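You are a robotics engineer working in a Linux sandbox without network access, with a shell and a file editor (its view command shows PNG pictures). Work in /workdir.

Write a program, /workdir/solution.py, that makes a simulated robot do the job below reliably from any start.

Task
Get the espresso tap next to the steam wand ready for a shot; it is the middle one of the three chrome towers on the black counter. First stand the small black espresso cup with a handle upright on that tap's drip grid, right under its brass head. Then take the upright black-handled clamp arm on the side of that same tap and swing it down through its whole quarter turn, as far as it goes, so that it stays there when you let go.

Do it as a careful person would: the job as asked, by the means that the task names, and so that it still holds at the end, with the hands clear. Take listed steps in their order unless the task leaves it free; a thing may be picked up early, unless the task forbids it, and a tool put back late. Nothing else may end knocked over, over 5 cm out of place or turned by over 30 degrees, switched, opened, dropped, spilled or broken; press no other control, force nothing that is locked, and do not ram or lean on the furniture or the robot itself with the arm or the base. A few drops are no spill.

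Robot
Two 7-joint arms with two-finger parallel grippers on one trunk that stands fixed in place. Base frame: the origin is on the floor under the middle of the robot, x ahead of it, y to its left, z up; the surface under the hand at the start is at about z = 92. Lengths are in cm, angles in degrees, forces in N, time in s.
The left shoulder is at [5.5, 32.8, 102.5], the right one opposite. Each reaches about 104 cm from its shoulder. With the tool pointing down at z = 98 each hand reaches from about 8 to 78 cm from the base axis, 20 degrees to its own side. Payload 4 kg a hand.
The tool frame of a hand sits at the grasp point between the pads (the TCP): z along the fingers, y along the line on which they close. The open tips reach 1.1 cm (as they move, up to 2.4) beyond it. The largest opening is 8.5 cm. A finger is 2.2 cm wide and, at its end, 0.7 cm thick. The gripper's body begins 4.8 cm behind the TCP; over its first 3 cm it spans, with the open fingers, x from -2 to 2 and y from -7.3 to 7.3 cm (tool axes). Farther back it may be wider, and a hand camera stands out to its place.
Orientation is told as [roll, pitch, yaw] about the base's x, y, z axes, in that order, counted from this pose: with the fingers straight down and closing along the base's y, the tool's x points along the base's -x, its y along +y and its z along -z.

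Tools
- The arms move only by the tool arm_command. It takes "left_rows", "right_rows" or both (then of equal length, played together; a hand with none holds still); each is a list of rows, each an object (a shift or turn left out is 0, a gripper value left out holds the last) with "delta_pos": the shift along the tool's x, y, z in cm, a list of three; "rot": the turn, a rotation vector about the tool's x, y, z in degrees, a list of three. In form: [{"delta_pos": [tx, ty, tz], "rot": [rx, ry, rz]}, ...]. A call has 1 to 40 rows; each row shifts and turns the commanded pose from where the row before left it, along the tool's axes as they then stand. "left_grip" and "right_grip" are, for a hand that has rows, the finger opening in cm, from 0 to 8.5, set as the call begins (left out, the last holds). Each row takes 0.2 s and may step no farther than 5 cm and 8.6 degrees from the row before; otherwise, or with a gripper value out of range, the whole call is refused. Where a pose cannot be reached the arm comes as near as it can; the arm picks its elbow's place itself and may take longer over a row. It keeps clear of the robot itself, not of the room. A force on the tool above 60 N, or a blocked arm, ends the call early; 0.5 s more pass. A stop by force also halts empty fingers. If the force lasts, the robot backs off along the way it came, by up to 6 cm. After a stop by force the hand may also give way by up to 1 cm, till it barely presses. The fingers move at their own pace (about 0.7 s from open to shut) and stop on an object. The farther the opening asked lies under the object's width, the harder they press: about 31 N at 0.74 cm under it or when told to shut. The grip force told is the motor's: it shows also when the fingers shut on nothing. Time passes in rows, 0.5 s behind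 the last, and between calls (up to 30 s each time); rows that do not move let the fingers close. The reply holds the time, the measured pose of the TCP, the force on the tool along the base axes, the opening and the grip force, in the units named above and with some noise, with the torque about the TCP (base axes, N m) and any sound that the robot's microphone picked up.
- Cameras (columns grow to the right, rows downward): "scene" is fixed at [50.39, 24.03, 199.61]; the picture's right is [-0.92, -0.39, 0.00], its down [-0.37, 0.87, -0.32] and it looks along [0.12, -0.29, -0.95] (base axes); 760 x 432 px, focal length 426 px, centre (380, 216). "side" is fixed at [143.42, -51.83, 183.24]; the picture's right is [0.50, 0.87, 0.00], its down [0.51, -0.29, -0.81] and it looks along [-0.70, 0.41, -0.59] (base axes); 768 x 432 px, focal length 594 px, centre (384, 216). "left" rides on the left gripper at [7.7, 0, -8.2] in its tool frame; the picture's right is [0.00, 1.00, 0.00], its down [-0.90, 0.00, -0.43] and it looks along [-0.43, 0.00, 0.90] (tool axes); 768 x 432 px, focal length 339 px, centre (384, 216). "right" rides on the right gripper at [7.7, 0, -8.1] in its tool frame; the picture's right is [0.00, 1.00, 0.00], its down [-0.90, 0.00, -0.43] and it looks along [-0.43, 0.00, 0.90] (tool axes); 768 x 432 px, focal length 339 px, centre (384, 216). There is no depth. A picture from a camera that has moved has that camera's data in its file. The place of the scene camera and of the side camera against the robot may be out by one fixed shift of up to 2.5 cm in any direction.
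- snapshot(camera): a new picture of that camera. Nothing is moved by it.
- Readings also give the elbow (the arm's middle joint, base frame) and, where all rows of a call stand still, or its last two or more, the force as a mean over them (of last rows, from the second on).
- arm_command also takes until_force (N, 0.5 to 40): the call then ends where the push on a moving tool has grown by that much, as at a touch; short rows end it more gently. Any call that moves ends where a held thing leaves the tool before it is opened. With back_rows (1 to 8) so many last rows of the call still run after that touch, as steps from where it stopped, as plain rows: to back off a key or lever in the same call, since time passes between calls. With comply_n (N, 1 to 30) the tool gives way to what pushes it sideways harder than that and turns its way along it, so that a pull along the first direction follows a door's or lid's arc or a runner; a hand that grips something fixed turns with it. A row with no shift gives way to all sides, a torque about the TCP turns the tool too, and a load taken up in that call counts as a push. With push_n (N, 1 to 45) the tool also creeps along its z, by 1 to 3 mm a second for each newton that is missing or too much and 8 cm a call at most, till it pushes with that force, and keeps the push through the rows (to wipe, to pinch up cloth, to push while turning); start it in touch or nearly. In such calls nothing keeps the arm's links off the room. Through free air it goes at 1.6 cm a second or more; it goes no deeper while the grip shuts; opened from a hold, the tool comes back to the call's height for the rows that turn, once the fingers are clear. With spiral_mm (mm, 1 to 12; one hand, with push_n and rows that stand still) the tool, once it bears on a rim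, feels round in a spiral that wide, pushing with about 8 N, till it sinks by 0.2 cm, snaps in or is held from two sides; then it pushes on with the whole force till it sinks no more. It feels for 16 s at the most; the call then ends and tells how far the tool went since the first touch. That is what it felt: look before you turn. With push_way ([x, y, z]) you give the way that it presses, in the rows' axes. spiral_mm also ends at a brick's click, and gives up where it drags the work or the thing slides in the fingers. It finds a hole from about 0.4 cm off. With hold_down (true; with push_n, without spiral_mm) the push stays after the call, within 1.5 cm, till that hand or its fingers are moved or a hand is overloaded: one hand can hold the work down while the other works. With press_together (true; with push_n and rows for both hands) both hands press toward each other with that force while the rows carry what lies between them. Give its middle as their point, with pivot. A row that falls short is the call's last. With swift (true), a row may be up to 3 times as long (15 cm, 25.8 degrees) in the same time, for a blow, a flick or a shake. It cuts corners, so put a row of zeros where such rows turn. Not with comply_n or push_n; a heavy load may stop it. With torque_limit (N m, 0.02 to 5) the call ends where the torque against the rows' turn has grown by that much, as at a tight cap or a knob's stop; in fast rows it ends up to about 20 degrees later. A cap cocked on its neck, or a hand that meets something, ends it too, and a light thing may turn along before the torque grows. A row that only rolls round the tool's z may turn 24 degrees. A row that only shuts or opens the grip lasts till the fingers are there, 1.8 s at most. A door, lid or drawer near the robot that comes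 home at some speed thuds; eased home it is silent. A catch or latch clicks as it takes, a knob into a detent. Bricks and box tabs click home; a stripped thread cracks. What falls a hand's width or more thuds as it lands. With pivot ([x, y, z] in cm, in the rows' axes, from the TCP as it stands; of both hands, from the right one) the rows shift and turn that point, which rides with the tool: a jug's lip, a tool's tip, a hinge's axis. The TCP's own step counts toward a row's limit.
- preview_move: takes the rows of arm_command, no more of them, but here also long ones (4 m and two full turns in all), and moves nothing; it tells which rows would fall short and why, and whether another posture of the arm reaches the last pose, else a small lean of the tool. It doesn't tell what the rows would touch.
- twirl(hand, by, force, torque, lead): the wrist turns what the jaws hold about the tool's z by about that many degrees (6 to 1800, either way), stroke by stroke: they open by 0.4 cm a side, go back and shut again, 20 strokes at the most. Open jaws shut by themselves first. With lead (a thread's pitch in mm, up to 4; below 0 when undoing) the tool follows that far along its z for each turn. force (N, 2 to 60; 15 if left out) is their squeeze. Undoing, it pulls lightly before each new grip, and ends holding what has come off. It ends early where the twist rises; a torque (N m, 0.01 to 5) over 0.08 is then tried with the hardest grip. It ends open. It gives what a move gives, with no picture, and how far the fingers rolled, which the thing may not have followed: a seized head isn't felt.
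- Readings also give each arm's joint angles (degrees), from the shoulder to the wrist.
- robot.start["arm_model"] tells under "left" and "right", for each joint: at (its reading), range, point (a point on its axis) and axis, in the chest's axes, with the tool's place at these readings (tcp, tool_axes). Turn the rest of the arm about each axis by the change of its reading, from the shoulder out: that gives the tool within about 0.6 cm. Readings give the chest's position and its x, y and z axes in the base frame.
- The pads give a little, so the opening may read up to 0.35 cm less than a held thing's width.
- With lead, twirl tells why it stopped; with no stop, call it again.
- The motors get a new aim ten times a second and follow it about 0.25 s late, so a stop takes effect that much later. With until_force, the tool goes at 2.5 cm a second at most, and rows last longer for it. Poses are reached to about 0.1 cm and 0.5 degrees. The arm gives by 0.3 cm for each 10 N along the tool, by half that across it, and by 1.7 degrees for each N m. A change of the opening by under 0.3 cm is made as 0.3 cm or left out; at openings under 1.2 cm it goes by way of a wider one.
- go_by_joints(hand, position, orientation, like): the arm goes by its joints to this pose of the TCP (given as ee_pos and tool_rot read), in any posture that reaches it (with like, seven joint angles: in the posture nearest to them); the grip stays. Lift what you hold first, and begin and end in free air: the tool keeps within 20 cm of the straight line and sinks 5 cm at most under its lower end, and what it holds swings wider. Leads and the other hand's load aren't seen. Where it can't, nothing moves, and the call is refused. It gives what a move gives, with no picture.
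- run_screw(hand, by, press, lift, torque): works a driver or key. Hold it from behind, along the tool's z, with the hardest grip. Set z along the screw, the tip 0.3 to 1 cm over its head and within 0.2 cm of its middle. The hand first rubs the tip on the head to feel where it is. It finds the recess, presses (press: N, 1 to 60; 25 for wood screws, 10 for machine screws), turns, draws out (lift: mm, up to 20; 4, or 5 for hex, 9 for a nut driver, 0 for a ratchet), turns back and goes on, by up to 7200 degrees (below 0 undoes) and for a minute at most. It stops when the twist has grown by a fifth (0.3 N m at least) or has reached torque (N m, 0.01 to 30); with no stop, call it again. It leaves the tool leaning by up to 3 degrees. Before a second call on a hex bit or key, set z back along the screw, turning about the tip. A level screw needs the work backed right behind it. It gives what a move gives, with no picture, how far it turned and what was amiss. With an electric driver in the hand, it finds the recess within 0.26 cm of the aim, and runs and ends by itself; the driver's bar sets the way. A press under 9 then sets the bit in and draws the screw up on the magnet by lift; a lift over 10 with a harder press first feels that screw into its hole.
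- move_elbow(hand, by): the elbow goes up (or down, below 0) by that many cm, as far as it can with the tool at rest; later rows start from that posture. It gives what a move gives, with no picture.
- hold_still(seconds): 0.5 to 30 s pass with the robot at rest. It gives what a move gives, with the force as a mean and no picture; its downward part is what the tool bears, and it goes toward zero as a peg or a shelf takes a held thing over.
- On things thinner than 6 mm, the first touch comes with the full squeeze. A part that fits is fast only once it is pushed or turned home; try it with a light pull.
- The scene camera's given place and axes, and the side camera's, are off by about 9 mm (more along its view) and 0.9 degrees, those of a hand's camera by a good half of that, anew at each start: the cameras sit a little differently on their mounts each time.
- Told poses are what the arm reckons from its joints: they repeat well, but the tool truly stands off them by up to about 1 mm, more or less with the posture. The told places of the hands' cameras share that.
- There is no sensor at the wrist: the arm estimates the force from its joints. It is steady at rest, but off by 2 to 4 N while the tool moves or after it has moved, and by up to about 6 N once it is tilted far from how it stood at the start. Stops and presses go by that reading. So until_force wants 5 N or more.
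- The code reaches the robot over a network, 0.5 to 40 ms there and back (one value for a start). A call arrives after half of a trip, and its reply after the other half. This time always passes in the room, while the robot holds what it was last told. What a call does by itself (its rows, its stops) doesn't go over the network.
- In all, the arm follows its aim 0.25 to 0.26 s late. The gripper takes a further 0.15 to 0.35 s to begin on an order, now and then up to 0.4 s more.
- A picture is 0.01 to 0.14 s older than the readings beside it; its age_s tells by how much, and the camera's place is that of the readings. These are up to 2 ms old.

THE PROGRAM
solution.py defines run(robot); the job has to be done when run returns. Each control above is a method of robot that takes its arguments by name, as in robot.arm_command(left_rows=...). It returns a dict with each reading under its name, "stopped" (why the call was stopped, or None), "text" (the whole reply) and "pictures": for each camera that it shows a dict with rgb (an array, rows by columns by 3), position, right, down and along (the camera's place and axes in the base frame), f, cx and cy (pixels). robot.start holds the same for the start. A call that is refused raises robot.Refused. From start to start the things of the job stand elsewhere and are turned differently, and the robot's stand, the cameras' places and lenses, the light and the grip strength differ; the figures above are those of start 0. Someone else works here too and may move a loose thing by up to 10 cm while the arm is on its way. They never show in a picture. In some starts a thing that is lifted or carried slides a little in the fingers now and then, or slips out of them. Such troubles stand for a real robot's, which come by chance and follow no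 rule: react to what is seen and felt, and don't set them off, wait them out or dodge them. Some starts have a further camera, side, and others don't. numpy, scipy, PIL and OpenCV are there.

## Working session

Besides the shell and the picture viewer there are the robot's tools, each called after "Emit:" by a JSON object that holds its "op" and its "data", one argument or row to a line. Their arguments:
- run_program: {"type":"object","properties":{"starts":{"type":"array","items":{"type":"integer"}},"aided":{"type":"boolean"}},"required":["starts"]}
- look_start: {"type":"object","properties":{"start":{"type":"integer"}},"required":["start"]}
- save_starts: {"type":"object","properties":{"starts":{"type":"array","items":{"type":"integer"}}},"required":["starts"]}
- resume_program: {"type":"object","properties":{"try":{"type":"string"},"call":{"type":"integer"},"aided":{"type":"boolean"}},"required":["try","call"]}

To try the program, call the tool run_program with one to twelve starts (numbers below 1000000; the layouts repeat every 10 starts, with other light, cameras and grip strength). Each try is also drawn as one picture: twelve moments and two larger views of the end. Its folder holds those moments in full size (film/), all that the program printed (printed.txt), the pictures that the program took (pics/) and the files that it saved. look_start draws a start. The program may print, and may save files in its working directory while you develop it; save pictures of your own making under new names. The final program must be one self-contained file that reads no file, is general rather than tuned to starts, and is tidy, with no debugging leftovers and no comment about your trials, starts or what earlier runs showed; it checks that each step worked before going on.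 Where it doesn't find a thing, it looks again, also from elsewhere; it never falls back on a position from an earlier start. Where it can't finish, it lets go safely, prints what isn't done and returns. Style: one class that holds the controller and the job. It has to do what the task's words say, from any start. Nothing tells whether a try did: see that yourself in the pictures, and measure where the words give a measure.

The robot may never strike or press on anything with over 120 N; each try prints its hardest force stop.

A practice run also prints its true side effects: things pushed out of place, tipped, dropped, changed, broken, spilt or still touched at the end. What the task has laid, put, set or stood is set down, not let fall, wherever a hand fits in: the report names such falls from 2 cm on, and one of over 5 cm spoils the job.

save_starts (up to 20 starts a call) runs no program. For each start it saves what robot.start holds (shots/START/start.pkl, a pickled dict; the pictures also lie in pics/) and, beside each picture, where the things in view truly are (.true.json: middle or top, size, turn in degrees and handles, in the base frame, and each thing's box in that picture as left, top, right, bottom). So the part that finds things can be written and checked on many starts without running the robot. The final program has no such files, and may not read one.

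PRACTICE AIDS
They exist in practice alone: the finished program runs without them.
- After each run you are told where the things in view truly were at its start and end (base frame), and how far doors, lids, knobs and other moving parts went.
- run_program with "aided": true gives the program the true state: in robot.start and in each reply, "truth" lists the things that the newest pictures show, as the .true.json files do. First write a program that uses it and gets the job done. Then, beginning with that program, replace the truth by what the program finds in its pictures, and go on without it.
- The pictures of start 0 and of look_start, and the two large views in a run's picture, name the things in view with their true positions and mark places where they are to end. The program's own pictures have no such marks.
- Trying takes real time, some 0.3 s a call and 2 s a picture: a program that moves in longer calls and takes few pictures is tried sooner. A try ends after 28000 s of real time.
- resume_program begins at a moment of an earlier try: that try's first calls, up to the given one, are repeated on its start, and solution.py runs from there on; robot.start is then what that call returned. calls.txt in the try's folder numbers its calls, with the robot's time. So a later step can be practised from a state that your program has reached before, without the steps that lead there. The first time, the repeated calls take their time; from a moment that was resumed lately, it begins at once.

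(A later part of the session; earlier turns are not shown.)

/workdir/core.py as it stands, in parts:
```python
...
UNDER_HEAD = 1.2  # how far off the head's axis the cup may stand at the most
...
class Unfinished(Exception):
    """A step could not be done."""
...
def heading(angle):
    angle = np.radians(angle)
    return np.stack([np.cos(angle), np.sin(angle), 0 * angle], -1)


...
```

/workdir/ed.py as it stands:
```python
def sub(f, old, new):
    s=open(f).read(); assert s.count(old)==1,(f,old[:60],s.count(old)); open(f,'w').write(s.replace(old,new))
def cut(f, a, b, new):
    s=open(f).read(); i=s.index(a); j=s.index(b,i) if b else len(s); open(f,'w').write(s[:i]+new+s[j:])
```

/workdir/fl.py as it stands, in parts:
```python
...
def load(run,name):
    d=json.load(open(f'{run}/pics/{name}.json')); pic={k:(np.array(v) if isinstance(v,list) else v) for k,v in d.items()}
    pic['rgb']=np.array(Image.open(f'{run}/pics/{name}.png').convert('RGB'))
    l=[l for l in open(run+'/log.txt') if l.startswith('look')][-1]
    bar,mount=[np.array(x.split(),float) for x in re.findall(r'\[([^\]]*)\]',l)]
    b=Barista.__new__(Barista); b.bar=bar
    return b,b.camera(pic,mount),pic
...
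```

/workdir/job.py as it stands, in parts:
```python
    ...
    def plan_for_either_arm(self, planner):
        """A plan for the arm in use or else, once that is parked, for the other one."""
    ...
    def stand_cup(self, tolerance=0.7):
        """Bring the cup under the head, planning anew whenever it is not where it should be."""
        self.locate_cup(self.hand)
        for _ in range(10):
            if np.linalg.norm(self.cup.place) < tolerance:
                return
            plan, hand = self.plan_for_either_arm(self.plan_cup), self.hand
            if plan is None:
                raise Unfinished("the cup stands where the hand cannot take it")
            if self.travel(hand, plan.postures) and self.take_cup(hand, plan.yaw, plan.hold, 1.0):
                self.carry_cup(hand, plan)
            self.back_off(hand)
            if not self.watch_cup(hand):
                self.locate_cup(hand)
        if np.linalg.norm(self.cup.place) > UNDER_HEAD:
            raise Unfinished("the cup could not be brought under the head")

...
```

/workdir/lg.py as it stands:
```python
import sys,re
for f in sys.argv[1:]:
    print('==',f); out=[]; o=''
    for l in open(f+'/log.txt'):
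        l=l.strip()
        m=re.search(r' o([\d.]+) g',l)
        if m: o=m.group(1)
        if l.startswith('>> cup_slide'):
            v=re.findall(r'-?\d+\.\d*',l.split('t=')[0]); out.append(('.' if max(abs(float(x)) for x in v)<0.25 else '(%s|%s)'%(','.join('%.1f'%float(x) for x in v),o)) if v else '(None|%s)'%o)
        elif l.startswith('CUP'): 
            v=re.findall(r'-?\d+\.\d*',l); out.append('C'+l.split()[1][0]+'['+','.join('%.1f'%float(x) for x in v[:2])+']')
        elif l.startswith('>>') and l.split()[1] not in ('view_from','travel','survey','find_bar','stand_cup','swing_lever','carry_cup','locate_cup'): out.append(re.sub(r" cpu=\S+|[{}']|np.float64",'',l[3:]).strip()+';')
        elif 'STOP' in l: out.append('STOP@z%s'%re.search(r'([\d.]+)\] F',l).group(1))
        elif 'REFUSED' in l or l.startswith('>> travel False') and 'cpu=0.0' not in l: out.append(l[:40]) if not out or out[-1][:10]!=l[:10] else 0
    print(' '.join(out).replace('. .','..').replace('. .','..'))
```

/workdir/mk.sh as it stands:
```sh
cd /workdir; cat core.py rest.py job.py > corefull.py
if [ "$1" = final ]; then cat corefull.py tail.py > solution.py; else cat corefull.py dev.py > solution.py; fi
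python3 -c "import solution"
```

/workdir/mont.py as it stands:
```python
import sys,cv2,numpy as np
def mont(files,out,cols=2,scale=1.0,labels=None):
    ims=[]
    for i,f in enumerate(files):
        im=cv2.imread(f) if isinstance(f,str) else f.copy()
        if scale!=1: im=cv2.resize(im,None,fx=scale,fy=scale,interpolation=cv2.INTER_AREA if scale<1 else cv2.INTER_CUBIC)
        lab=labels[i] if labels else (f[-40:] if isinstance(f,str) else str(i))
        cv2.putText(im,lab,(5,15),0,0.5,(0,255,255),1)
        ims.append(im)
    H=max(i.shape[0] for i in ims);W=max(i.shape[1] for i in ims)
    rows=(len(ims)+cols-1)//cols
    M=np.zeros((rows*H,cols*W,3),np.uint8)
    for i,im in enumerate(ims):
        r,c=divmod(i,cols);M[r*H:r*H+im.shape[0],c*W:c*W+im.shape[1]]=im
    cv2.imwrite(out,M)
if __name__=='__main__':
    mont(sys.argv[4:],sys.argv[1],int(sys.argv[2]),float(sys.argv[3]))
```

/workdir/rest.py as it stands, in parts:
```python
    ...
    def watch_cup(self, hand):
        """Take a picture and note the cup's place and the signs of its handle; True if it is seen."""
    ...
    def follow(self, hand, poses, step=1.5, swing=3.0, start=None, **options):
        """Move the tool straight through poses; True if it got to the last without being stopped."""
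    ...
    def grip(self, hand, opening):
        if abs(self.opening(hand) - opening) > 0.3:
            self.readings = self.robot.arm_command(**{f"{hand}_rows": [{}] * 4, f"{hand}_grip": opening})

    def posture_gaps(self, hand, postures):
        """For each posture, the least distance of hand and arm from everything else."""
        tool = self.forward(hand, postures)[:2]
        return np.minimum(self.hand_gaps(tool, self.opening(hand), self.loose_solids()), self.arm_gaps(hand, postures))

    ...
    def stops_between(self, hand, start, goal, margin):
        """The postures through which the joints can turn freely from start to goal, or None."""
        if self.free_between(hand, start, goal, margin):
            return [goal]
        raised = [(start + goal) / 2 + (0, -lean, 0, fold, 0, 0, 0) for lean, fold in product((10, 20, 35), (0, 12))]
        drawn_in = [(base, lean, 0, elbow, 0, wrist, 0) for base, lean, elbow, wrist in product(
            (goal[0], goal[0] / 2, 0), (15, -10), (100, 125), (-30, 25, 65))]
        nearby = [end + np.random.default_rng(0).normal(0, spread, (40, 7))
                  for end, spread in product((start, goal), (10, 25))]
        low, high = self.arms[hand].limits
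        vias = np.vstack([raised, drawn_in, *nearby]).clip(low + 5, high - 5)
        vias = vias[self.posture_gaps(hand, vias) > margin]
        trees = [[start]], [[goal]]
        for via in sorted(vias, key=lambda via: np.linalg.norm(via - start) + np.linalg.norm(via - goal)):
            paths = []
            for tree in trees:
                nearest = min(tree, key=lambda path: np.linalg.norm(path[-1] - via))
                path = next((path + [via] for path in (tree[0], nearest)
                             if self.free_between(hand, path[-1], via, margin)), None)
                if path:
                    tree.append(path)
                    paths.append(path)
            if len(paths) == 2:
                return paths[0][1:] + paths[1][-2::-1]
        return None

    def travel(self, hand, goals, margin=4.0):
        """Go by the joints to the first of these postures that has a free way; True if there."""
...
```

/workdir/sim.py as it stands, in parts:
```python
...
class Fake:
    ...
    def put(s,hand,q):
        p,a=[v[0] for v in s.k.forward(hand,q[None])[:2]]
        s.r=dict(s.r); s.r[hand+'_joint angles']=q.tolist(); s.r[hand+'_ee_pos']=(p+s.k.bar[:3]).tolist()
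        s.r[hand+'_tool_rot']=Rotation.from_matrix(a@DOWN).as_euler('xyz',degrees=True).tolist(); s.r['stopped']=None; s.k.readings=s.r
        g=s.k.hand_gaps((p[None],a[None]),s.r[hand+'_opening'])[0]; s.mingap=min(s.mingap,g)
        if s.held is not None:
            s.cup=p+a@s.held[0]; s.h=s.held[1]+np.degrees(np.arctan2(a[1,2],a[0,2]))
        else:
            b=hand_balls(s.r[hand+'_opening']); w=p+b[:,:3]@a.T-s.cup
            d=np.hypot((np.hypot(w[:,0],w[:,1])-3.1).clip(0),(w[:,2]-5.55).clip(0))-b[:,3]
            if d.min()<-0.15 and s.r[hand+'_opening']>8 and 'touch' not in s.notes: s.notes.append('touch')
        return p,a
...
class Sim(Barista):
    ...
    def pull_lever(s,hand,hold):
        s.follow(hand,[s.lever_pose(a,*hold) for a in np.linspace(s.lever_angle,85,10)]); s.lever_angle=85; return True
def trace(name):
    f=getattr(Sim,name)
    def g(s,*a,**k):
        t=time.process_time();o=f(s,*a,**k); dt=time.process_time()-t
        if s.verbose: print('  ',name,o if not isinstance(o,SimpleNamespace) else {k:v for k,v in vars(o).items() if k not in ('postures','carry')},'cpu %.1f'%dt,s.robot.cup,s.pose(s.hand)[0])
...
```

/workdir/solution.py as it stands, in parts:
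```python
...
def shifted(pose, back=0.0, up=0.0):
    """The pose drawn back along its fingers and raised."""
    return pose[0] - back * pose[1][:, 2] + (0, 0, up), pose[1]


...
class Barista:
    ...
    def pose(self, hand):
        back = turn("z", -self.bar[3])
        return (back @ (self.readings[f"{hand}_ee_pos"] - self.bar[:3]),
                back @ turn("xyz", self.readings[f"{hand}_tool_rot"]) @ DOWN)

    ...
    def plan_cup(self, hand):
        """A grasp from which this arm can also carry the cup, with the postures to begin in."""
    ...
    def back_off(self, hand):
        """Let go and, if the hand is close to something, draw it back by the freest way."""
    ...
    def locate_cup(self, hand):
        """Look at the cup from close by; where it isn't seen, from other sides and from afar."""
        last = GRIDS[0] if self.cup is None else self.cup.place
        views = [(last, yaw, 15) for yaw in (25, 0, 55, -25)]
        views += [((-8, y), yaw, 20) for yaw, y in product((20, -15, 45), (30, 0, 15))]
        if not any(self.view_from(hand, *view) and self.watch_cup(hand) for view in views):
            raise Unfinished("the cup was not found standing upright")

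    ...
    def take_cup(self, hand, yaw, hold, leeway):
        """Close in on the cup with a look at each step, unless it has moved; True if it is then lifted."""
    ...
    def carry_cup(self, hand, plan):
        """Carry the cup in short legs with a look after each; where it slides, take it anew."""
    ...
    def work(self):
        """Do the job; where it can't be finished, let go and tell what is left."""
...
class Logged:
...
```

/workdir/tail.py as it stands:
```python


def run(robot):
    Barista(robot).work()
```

```bash
cd /workdir && python3 - <<'E'
from ed import *
sub('job.py','''        for _ in range(10):
            if np.linalg.norm(self.cup.place) < tolerance:
                return
            plan, hand = self.plan_for_either_arm(self.plan_cup), self.hand
            if plan is None:
                raise Unfinished("the cup stands where the hand cannot take it")
''','''        for limit in np.linspace(tolerance, UNDER_HEAD, 10):
            if np.linalg.norm(self.cup.place) < limit:
                return
            plan, hand = self.plan_for_either_arm(self.plan_cup), self.hand
            if plan is None:
                break
''')
sub('sim.py',"if d.min()<-0.15 and s.r[hand+'_opening']>8 and","if d.min()<-0.15 and")
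sub('sim.py',"s.lever_angle=85; return True","""s.lever_angle=85
        if s.late: s.robot.cup=s.robot.cup+heading(s.robot.rng.uniform(0,360))*s.robot.rng.uniform(1.3,4); s.late=False
        return True
    late=True
    def watch_lever(s,hand): return s.robot.rng.random()<0.5""")
E
sh mk.sh; export OMP_NUM_THREADS=1 OPENBLAS_NUM_THREADS=1; time timeout 560 python3 sim.py 0 40 0.03 0 | cut -c1-200
```

```text
40 of 40
real	1m3.179s
user	2m0.593s
sys	0m1.561s
```

```bash
cd /workdir && python3 - <<'E'
from ed import *
sub('rest.py','''        vias = vias[self.posture_gaps(hand, vias) > margin]
''','''        vias = vias[(vias[:, 3] > 20) & (self.posture_gaps(hand, vias) > margin)]
''')
E
sh mk.sh && cat >> solution.py <<'E'

class Trial(Dev):
    spoil=True; first=True
    def release_lever(s,hand):
        if s.spoil:
            s.spoil=False; s.grip(hand,3.8); s.follow(hand,[shifted(s.pose(hand),3,7)],1.0); s.follow(hand,[shifted(s.pose(hand),7)],1.0); return
        super().release_lever(hand)
    def stand_cup(s,tolerance=0.7):
        if s.first:
            s.first=False; hand=s.hand; s.locate_cup(hand); plan=s.plan_cup(hand)
            plan.carry[-1]=shifted(plan.carry[-1],1.8)
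            if s.travel(hand,plan.postures) and s.take_cup(hand,plan.yaw,plan.hold,1.0):
                s.carry_cup(hand,plan); s.back_off(hand); s.watch_cup(hand); return
            s.back_off(hand)
        super().stand_cup(tolerance)
def run(robot): Trial(Logged(robot)).work()
E
python3 -c "import solution"
```

```text
(no output)
```

Emit:
{"op": "run_program", "data": {
  "starts": [40,42,41],
  "aided": true
}}

```text
start 40: the program ran to its end; ended at 192 s after 137 calls; force stops 0; side effects: none; picture: runs/017_start40/film.png
truly, at the start (base frame, cm): espresso cup middle [73.1, 28.4, 95.1], turned -107.0 degrees; right espresso tap drip tray top [73.0, -8.5, 92.3], turned -90.0 degrees; right espresso tap clamp lever middle [74.6, -14.7, 119.4], turned to 0.0 degrees (shut 0.0, open 85.0); portafilter middle [46.2, 45.0, 93.6], turned -90.0 degrees; hand tamper middle [64.4, 45.5, 96.5], turned 90.0 degrees; left espresso tap paddle middle [69.1, 23.5, 122.1], turned to 0.0 degrees (shut 0.0, open 50.0); milk jug middle [61.5, -52.8, 97.0], turned -140.0 degrees; left espresso tap volume dial middle [67.2, 35.5, 93.9], turned to 60.0 degrees (shut 0.0, open 120.0); steam tower stop at dial middle [67.2, -40.0, 93.9], turned to 60.0 degrees (shut 0.0, open 120.0); steam wand middle [73.0, -28.0, 120.5], slid to 0.0 (shut 0.0, open 9.8); left espresso tap shower head middle [73.0, 23.5, 113.4], slid to 0.0 (shut 0.0, open 2.7); left espresso tap clamp lever middle [74.6, 17.3, 119.4], turned to 0.0 degrees (shut 0.0, open 85.0); right espresso tap paddle middle [69.1, -8.5, 122.1], turned to 0.0 degrees (shut 0.0, open 50.0); portafilter middle [66.8, -8.5, 106.1], turned -90.0 degrees; right espresso tap shower head middle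 [73.0, -8.5, 113.4], slid to 0.0 (shut 0.0, open 2.7)
truly, at the end (base frame, cm): espresso cup middle [72.3, -9.5, 95.1], turned -115.0 degrees; right espresso tap drip tray top [73.0, -8.5, 92.3], turned -90.0 degrees; right espresso tap clamp lever middle [71.1, -14.7, 117.4], turned to 85.0 degrees (shut 0.0, open 85.0); portafilter middle [66.8, -8.5, 106.1], turned -90.0 degrees; right espresso tap shower head middle [73.0, -8.5, 110.7], slid to 2.72 (shut 0.0, open 2.7); right espresso tap paddle middle [69.1, -8.5, 122.1], turned to 0.0 degrees (shut 0.0, open 50.0); steam wand middle [73.0, -28.0, 120.5], slid to 0.0 (shut 0.0, open 9.8); portafilter middle [46.2, 45.0, 93.6], turned -90.0 degrees; right espresso tap volume dial middle [67.2, 3.5, 93.9], turned to 60.0 degrees (shut 0.0, open 120.0); steam tower stop at dial middle [67.2, -40.0, 93.9], turned to 60.0 degrees (shut 0.0, open 120.0); hand tamper middle [64.4, 45.5, 96.5], turned 90.0 degrees; left espresso tap paddle middle [69.1, 23.5, 122.1], turned to 0.0 degrees (shut 0.0, open 50.0); steam tower valve middle [86.6, -30.0, 121.0], turned to 0.0 degrees (shut 0.0, open 45.0); left espresso tap volume dial middle [67.2, 35.5, 93.9], turned to 60.0 degrees (shut 0.0, open 120.0); left espresso tap shower head middle [73.0, 23.5, 113.4], slid to 0.0 (shut 0.0, open 2.7); milk jug middle [61.5, -52.8, 97.0], turned -140.0 degrees
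truly, parts that move: right espresso tap clamp lever turns from 0 (shut) to 85 (open) degrees: 0 at the start, 0 to 85 on the way, 85 at the end; left espresso tap paddle turns from 0 (shut) to 50 (open) degrees: 0 at the start, 0 to 0 on the way, 0 at the end; left espresso tap volume dial turns from 0 (shut) to 120 (open) degrees: 60 at the start, 60 to 60 on the way, 60 at the end; steam tower stop at dial turns from 0 (shut) to 120 (open) degrees: 60 at the start, 60 to 60 on the way, 60 at the end; steam wand slides from 0 (shut) to 98 (open) mm: 0 at the start, 0 to 0 on the way, 0 at the end; left espresso tap shower head slides from 0 (shut) to 27 (open) mm: 0 at the start, 0 to 0 on the way, 0 at the end; left espresso tap clamp lever turns from 0 (shut) to 85 (open) degrees: 0 at the start, 0 to 0 on the way, 0 at the end; right espresso tap paddle turns from 0 (shut) to 50 (open) degrees: 0 at the start, 0 to 0 on the way, 0 at the end
Done: the cup stands under the head and the clamp arm is down.

start 42: the program ran to its end; ended at 137 s after 82 calls; force stops 0; side effects: bar cup small tipped; picture: runs/017_start42/film.png
truly, at the start (base frame, cm): espresso cup middle [77.7, 10.8, 95.1], turned 27.0 degrees; right espresso tap drip tray top [78.0, -23.5, 92.3], turned -90.0 degrees; right espresso tap clamp lever middle [79.6, -29.7, 119.4], turned to 0.0 degrees (shut 0.0, open 85.0); portafilter middle [40.6, 30.0, 93.6], turned -90.0 degrees; hand tamper middle [58.8, 30.5, 96.5], turned 90.0 degrees; knock drawer middle [48.8, 39.4, 78.2], slid to 0.0 (shut 0.0, open 31.2); right espresso tap paddle middle [74.1, -23.5, 122.1], turned to 0.0 degrees (shut 0.0, open 50.0); portafilter middle [71.8, -23.5, 106.1], turned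 -90.0 degrees; left espresso tap volume dial middle [72.2, 20.5, 93.9], turned to 60.0 degrees (shut 0.0, open 120.0); right espresso tap shower head middle [78.0, -23.5, 113.4], slid to 0.0 (shut 0.0, open 2.7); steam wand middle [78.0, -43.0, 120.5], slid to 0.0 (shut 0.0, open 9.8); top bar tool drawer middle [53.5, -39.0, 73.9], slid to 0.0 (shut 0.0, open 40.6)
truly, at the end (base frame, cm): espresso cup middle [77.4, 23.5, 94.5], turned 19.0 degrees; right espresso tap drip tray top [78.0, -23.5, 92.3], turned -90.0 degrees; right espresso tap clamp lever middle [79.6, -29.7, 119.4], turned to 0.0 degrees (shut 0.0, open 85.0); portafilter middle [40.6, 30.0, 93.6], turned -90.0 degrees; portafilter middle [71.8, -23.5, 106.1], turned -90.0 degrees; right espresso tap volume dial middle [72.2, -11.5, 93.9], turned to 60.0 degrees (shut 0.0, open 120.0); right espresso tap shower head middle [78.0, -23.5, 113.4], slid to 0.0 (shut 0.0, open 2.7); hand tamper middle [58.8, 30.5, 96.5], turned 90.0 degrees; right espresso tap paddle middle [74.1, -23.5, 122.1], turned to 0.0 degrees (shut 0.0, open 50.0); steam wand middle [78.0, -43.0, 120.5], slid to 0.0 (shut 0.0, open 9.8); steam tower stop at dial middle [72.2, -55.0, 93.9], turned to 60.0 degrees (shut 0.0, open 120.0); knock drawer middle [48.8, 39.4, 78.2], slid to 0.0 (shut 0.0, open 31.2); left espresso tap volume dial middle [72.2, 20.5, 93.9], turned to 60.0 degrees (shut 0.0, open 120.0); left espresso tap clamp lever middle [79.6, 2.3, 119.4], turned to 0.0 degrees (shut 0.0, open 85.0); left espresso tap shower head middle [78.0, 8.5, 113.4], slid to 0.0 (shut 0.0, open 2.7); milk jug middle [66.5, -67.8, 97.0], turned -140.0 degrees
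truly, parts that move: right espresso tap clamp lever turns from 0 (shut) to 85 (open) degrees: 0 at the start, 0 to 0 on the way, 0 at the end; knock drawer slides from 0 (shut) to 312 (open) mm: 0 at the start, 0 to 0 on the way, 0 at the end; right espresso tap paddle turns from 0 (shut) to 50 (open) degrees: 0 at the start, 0 to 0 on the way, 0 at the end; left espresso tap volume dial turns from 0 (shut) to 120 (open) degrees: 60 at the start, 60 to 60 on the way, 60 at the end; right espresso tap shower head slides from 0 (shut) to 27 (open) mm: 0 at the start, 0 to 0 on the way, 0 at the end; steam wand slides from 0 (shut) to 98 (open) mm: 0 at the start, 0 to 0 on the way, 0 at the end; top bar tool drawer slides from 0 (shut) to 406 (open) mm: 0 at the start, 0 to 0 on the way, 0 at the end; right espresso tap volume dial turns from 0 (shut) to 120 (open) degrees: 60 at the start, 60 to 60 on the way, 60 at the end
Not done: standing the cup under the head; swinging the clamp arm down; making sure that the cup still stands there. Reason: the cup was not found standing upright.

start 41: the program ran to its end; ended at 212 s after 142 calls; force stops 0; side effects: none; picture: runs/017_start41/film.png
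truly, at the start (base frame, cm): espresso cup middle [72.9, 58.7, 95.1], turned -142.0 degrees; right espresso tap drip tray top [73.0, 21.5, 92.3], turned -90.0 degrees; right espresso tap clamp lever middle [74.6, 15.3, 119.4], turned to 0.0 degrees (shut 0.0, open 85.0); steam wand cloth middle [60.5, -41.6, 92.5], its own corners [[67.6, -33.8, 92.3], [67.2, -34.0, 92.9], [67.1, -49.1, 92.8], [67.4, -48.9, 92.3]], 57% lying open; milk jug middle [61.5, -22.8, 97.0], turned -140.0 degrees; portafilter middle [41.5, 75.0, 93.6], turned -90.0 degrees; espresso grinder double dose key middle [45.6, 88.5, 111.5], slid to -0.0 (shut 0.0, open 0.4); espresso grinder single dose key middle [45.6, 95.5, 111.5], slid to -0.0 (shut 0.0, open 0.4); steam tower stop at dial middle [67.2, -10.0, 93.9], turned to 60.0 degrees (shut 0.0, open 120.0); saucer middle [76.0, -31.0, 95.5], turned 101.0 degrees; saucer middle [76.0, -31.0, 94.9], turned 65.0 degrees; saucer middle [76.0, -31.0, 94.2], turned 92.0 degrees; saucer middle [76.0, -31.0, 93.6], turned 111.0 degrees; hand tamper middle [59.7, 75.5, 96.5], turned 90.0 degrees; saucer middle [76.0, -31.0, 93.0], turned 67.0 degrees; espresso grinder hopper gate middle [54.1, 92.0, 124.0], slid to 0.0 (shut 0.0, open 3.0)
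truly, at the end (base frame, cm): espresso cup middle [71.9, 22.0, 95.1], turned 154.0 degrees; right espresso tap drip tray top [73.0, 21.5, 92.3], turned -90.0 degrees; right espresso tap clamp lever middle [71.1, 15.3, 117.4], turned to 85.0 degrees (shut 0.0, open 85.0); right espresso tap volume dial middle [67.2, 33.5, 93.9], turned to 60.0 degrees (shut 0.0, open 120.0); portafilter middle [66.8, 21.5, 106.1], turned -90.0 degrees; right espresso tap shower head middle [73.0, 21.5, 110.7], slid to 2.72 (shut 0.0, open 2.7); right espresso tap paddle middle [69.1, 21.5, 122.1], turned to 0.0 degrees (shut 0.0, open 50.0); left espresso tap clamp lever middle [74.6, 47.3, 119.4], turned to 0.0 degrees (shut 0.0, open 85.0); left espresso tap shower head middle [73.0, 53.5, 113.4], slid to 0.0 (shut 0.0, open 2.7); steam wand cloth middle [60.5, -41.6, 92.5], its own corners [[67.6, -33.8, 92.3], [67.2, -34.0, 92.9], [67.1, -49.1, 92.8], [67.4, -48.9, 92.3]], 57% lying open; left espresso tap paddle middle [69.1, 53.5, 122.1], turned to 0.0 degrees (shut 0.0, open 50.0); milk jug middle [61.5, -22.8, 97.0], turned -140.0 degrees; steam wand middle [73.0, 2.0, 120.5], slid to 0.0 (shut 0.0, open 9.8); left espresso tap volume dial middle [67.2, 65.5, 93.9], turned to 60.0 degrees (shut 0.0, open 120.0); steam tower stop at dial middle [67.2, -10.0, 93.9], turned to 60.0 degrees (shut 0.0, open 120.0); steam tower valve middle [86.6, 0.0, 121.0], turned to 0.0 degrees (shut 0.0, open 45.0)
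truly, parts that move: right espresso tap clamp lever turns from 0 (shut) to 85 (open) degrees: 0 at the start, 0 to 85 on the way, 85 at the end; espresso grinder double dose key slides from 0 (shut) to 4 (open) mm: -0 at the start, -0 to -0 on the way, -0 at the end; espresso grinder single dose key slides from 0 (shut) to 4 (open) mm: -0 at the start, -0 to -0 on the way, -0 at the end; steam tower stop at dial turns from 0 (shut) to 120 (open) degrees: 60 at the start, 60 to 60 on the way, 60 at the end; espresso grinder hopper gate slides from 0 (shut) to 30 (open) mm: 0 at the start, 0 to 0 on the way, 0 at the end; left espresso tap paddle turns from 0 (shut) to 50 (open) degrees: 0 at the start, 0 to 0 on the way, 0 at the end; left espresso tap volume dial turns from 0 (shut) to 120 (open) degrees: 60 at the start, 60 to 60 on the way, 60 at the end; knock drawer slides from 0 (shut) to 312 (open) mm: 0 at the start, 0 to 0 on the way, 0 at the end
Done: the cup stands under the head and the clamp arm is down.
```

```bash
cd /workdir && python3 lg.py runs/017_start* | sed -E 's/\([-0-9.,]+\|[0-9.]+\) ?/,/g'
```

```text
== runs/017_start40
CT[0.5,38.1] CT[0.3,38.0] CT[0.5,38.1] CT[0.4,38.0] plan_cup yaw: 40, hold: (9, 0.2) t=49; CT[0.4,38.0] CT[0.6,38.1] CT[0.5,38.0] take_cup True t=63; ......................... ,,STOP@z96.84 set_down None t=116; CT[-0.2,0.1] plan_lever hold: (35, 40, 0.7) t=119 lever 0.0; watch_lever True t=134 lever -1.0; take_lever True t=140 lever -1.0; pull_lever True t=154 lever 85.1; watch_lever False t=160 lever 85.1; watch_lever True t=164 lever 74.0; plan_lever hold: (25, 40, 0.7) t=164 lever 74.0; watch_lever True t=170 lever 74.0; take_lever True t=176 lever 74.0; pull_lever True t=181 lever 87.0; watch_lever True t=186 lever 85.0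; CT[-0.3,-0.0]
== runs/017_start41
CT[0.8,37.9] CF[0.8,37.9] CT[0.9,37.9] CT[0.6,37.9] plan_cup yaw: 20, hold: (9, 0.2) t=46; CT[0.7,37.9] CT[0.8,37.9] CF[0.8,37.9] take_cup True t=59; ...................... STOP@z96.77 set_down None t=103; CT[-1.4,1.2] plan_lever hold: (35, 30, 0.55) t=106 lever 0.0; watch_lever True t=124 lever -1.0; take_lever True t=131 lever -1.0; pull_lever True t=143 lever 83.5; watch_lever True t=149 lever 66.0; plan_lever hold: (25, 40, 0.7) t=149 lever 66.0; watch_lever True t=154 lever 67.0; take_lever True t=160 lever 67.0; pull_lever True t=165 lever 85.9; watch_lever True t=170 lever 85.0; CT[-1.6,1.3] plan_cup yaw: -25, hold: (9, 1.0) t=175; CT[-1.6,1.3] CT[-1.4,1.2] CT[-1.3,1.2] take_cup True t=202; . STOP@z96.88 set_down None t=208; CT[-0.1,0.0]
== runs/017_start42
CT[-1.5,33.8] CT[-1.5,33.9] CF[-1.5,33.9] CT[-1.5,33.8] plan_cup yaw: 20, hold: (9, 0.2) t=50; CT[-1.5,33.8] CF[-1.5,33.8] take_cup False t=57; CF[-1.5,33.8] CF[-1.5,33.8] CF[-1.5,33.8] CF[-1.5,33.8] CF[-1.5,33.8] CF[-1.5,33.8] CF[-1.5,33.8] CF[-1.5,33.8] CF[-1.5,33.8] CF[-1.5,33.8] CF[-1.5,33.8] CF[-1.5,33.8]
```

```bash
cd /workdir && awk '/plan_cup/{f=1} f' runs/017_start42/log.txt | cut -c1-170 | head -22; python3 - <<'E'
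import pickle,numpy as np,cv2
from corefull import *
from mont import mont
V=pickle.load(open('runs/017_start42/views.pkl','rb'))
for v in V[3:8]: print(v['time'],v['pose'][0].round(1),[t for t in v['truth'] if t['name']=='espresso cup'])
mont([cv2.cvtColor(v['cam'].grey,cv2.COLOR_GRAY2BGR) for v in V[4:8]],'v/tip42.png',2,0.8,[str(v['time']) for v in V[4:8]])
E
```

```text
>> plan_cup {'yaw': 20, 'hold': (9, 0.2)} t=50 cpu=0.3 
  52.1 go_by r 0 [65.43, 6.14, 102.04] F[-1.9, 1.2, -0.5] o8.51 g0.1 q[44, 40, 1, 112, -27, -55, 12] like err 1.3  
>> travel True t=53 cpu=0.0 
look right ok 4 bar [ 78.26 -23.54  92.24   0.14] mount [-0.14  0.01 -1.52  0.32  0.42  0.24]
CUP True (array([-1.48, 33.82]), -9.0, 0.2) [([77.7, 10.8, 95.1], 27.0, 0)]
  57.4 arm_c r 14 [70.5, 7.98, 98.24] F[-0.3, 2.3, -1.1] o8.51 g0.1 q[41, 48, 2, 102, -25, -53, 11]   
look right ok 5 bar [ 78.24 -23.55  92.24   0.07] mount [-0.17  0.02 -1.52  0.3   0.47  0.29]
CUP False (array([-1.48, 33.82]), -9.0, 0.2) [([77.4, 23.5, 94.5], 19.0, 83)]
>> take_cup False t=57 cpu=0.4 
  61.0 arm_c r 14 [59.3, 3.91, 103.61] F[1.9, 2.0, -2.1] o8.51 g0.1 q[47, 34, 0, 123, -30, -61, 11]   
  62.4 go_by r 0 [63.17, 3.93, 102.24] F[-0.1, 1.8, -1.8] o8.51 g0.1 q[39, 37, 0, 119, -16, -56, 6] like err 0.3  
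>> travel True t=63 cpu=0.0 
>> view_from True t=63 cpu=0.0 
look right ok 9 bar [ 78.24 -23.54  92.24   0.08] mount [-0.16  0.02 -1.52  0.29  0.43  0.29]
CUP False (array([-1.48, 33.82]), -9.0, 0.2) [([77.4, 23.5, 94.5], 19.0, 83)]
  65.7 go_by r 0 [64.91, 7.09, 104.44] F[0.7, 1.7, -1.0] o8.51 g0.0 q[50, 41, 1, 107, -44, -59, 21] like err 1.2  
  67.8 go_by r 0 [61.65, 10.29, 102.27] F[1.1, 1.8, -2.4] o8.51 g0.0 q[60, 46, 0, 95, -72, -63, 38] like err 0.4  
>> travel True t=69 cpu=0.0 
>> view_from True t=69 cpu=0.0 
look right ok 11 bar [ 78.23 -23.55  92.24   0.07] mount [-0.18  0.02 -1.53  0.26  0.5   0.27]
CUP False (array([-1.48, 33.82]), -9.0, 0.2) [([77.4, 23.5, 94.5], 19.0, 83)]
  71.6 go_by r 0 [67.26, 7.33, 112.33] F[-0.9, 3.3, -2.7] o8.51 g0.1 q[47, 38, 1, 104, -39, -61, 19] like err 1.1  
50.3 [-15.1  27.4  10. ] [{'name': 'espresso cup', 'centre': [77.7, 10.8, 95.1], 'size': [8.7, 6.1, 5.5], 'yaw': 27.0, 'tilt': 0, 'foot_top_z': [92.3, 97.8]}]
53.1 [-12.8  29.7   9.8] [{'name': 'espresso cup', 'centre': [77.7, 10.8, 95.1], 'size': [8.7, 6.1, 5.5], 'yaw': 27.0, 'tilt': 0, 'foot_top_z': [92.3, 97.8]}]
57.4 [-7.7 31.5  6. ] [{'name': 'espresso cup', 'centre': [77.4, 23.5, 94.5], 'size': [8.7, 6.1, 5.5], 'yaw': 19.0, 'tilt': 83, 'foot_top_z': [89.4, 99.6]}]
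63.4 [-15.1  27.5  10. ] [{'name': 'espresso cup', 'centre': [77.4, 23.5, 94.5], 'size': [8.7, 6.1, 5.5], 'yaw': 19.0, 'tilt': 83, 'foot_top_z': [89.4, 99.6]}]
68.8 [-16.5  33.8  10. ] [{'name': 'espresso cup', 'centre': [77.4, 23.5, 94.5], 'size': [8.7, 6.1, 5.5], 'yaw': 19.0, 'tilt': 83, 'foot_top_z': [89.4, 99.6]}]
```

View /workdir/v/tip42.png

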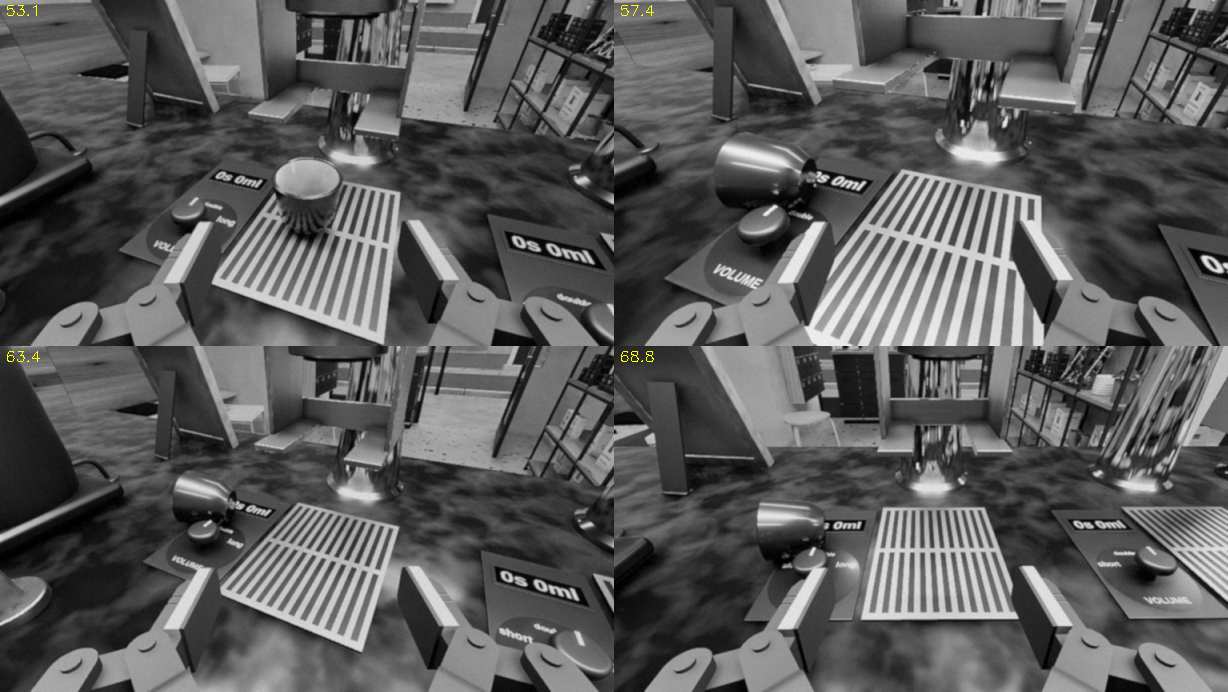

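```bash
cd /workdir && sh mk.sh final && mkdir -p bak/v2 && cp core.py rest.py job.py tail.py dev.py solution.py bak/v2/ && wc -l solution.py && awk 'length>120' solution.py; python3 -m pyflakes solution.py 2>&1 | head; for w in $(grep -oE "^[A-Z_, ]+ =" solution.py | tr -d '=,'); do c=$(grep -cw $w solution.py); [ $c -lt 2 ] && echo unused $w; done; for w in $(grep -oE "def [a-z_]+" solution.py | cut -c5-); do c=$(grep -cw $w solution.py); [ $c -lt 2 ] && echo unused $w; done
```

```text
972 solution.py
python3.13: No module named pyflakes
unused __init__
```

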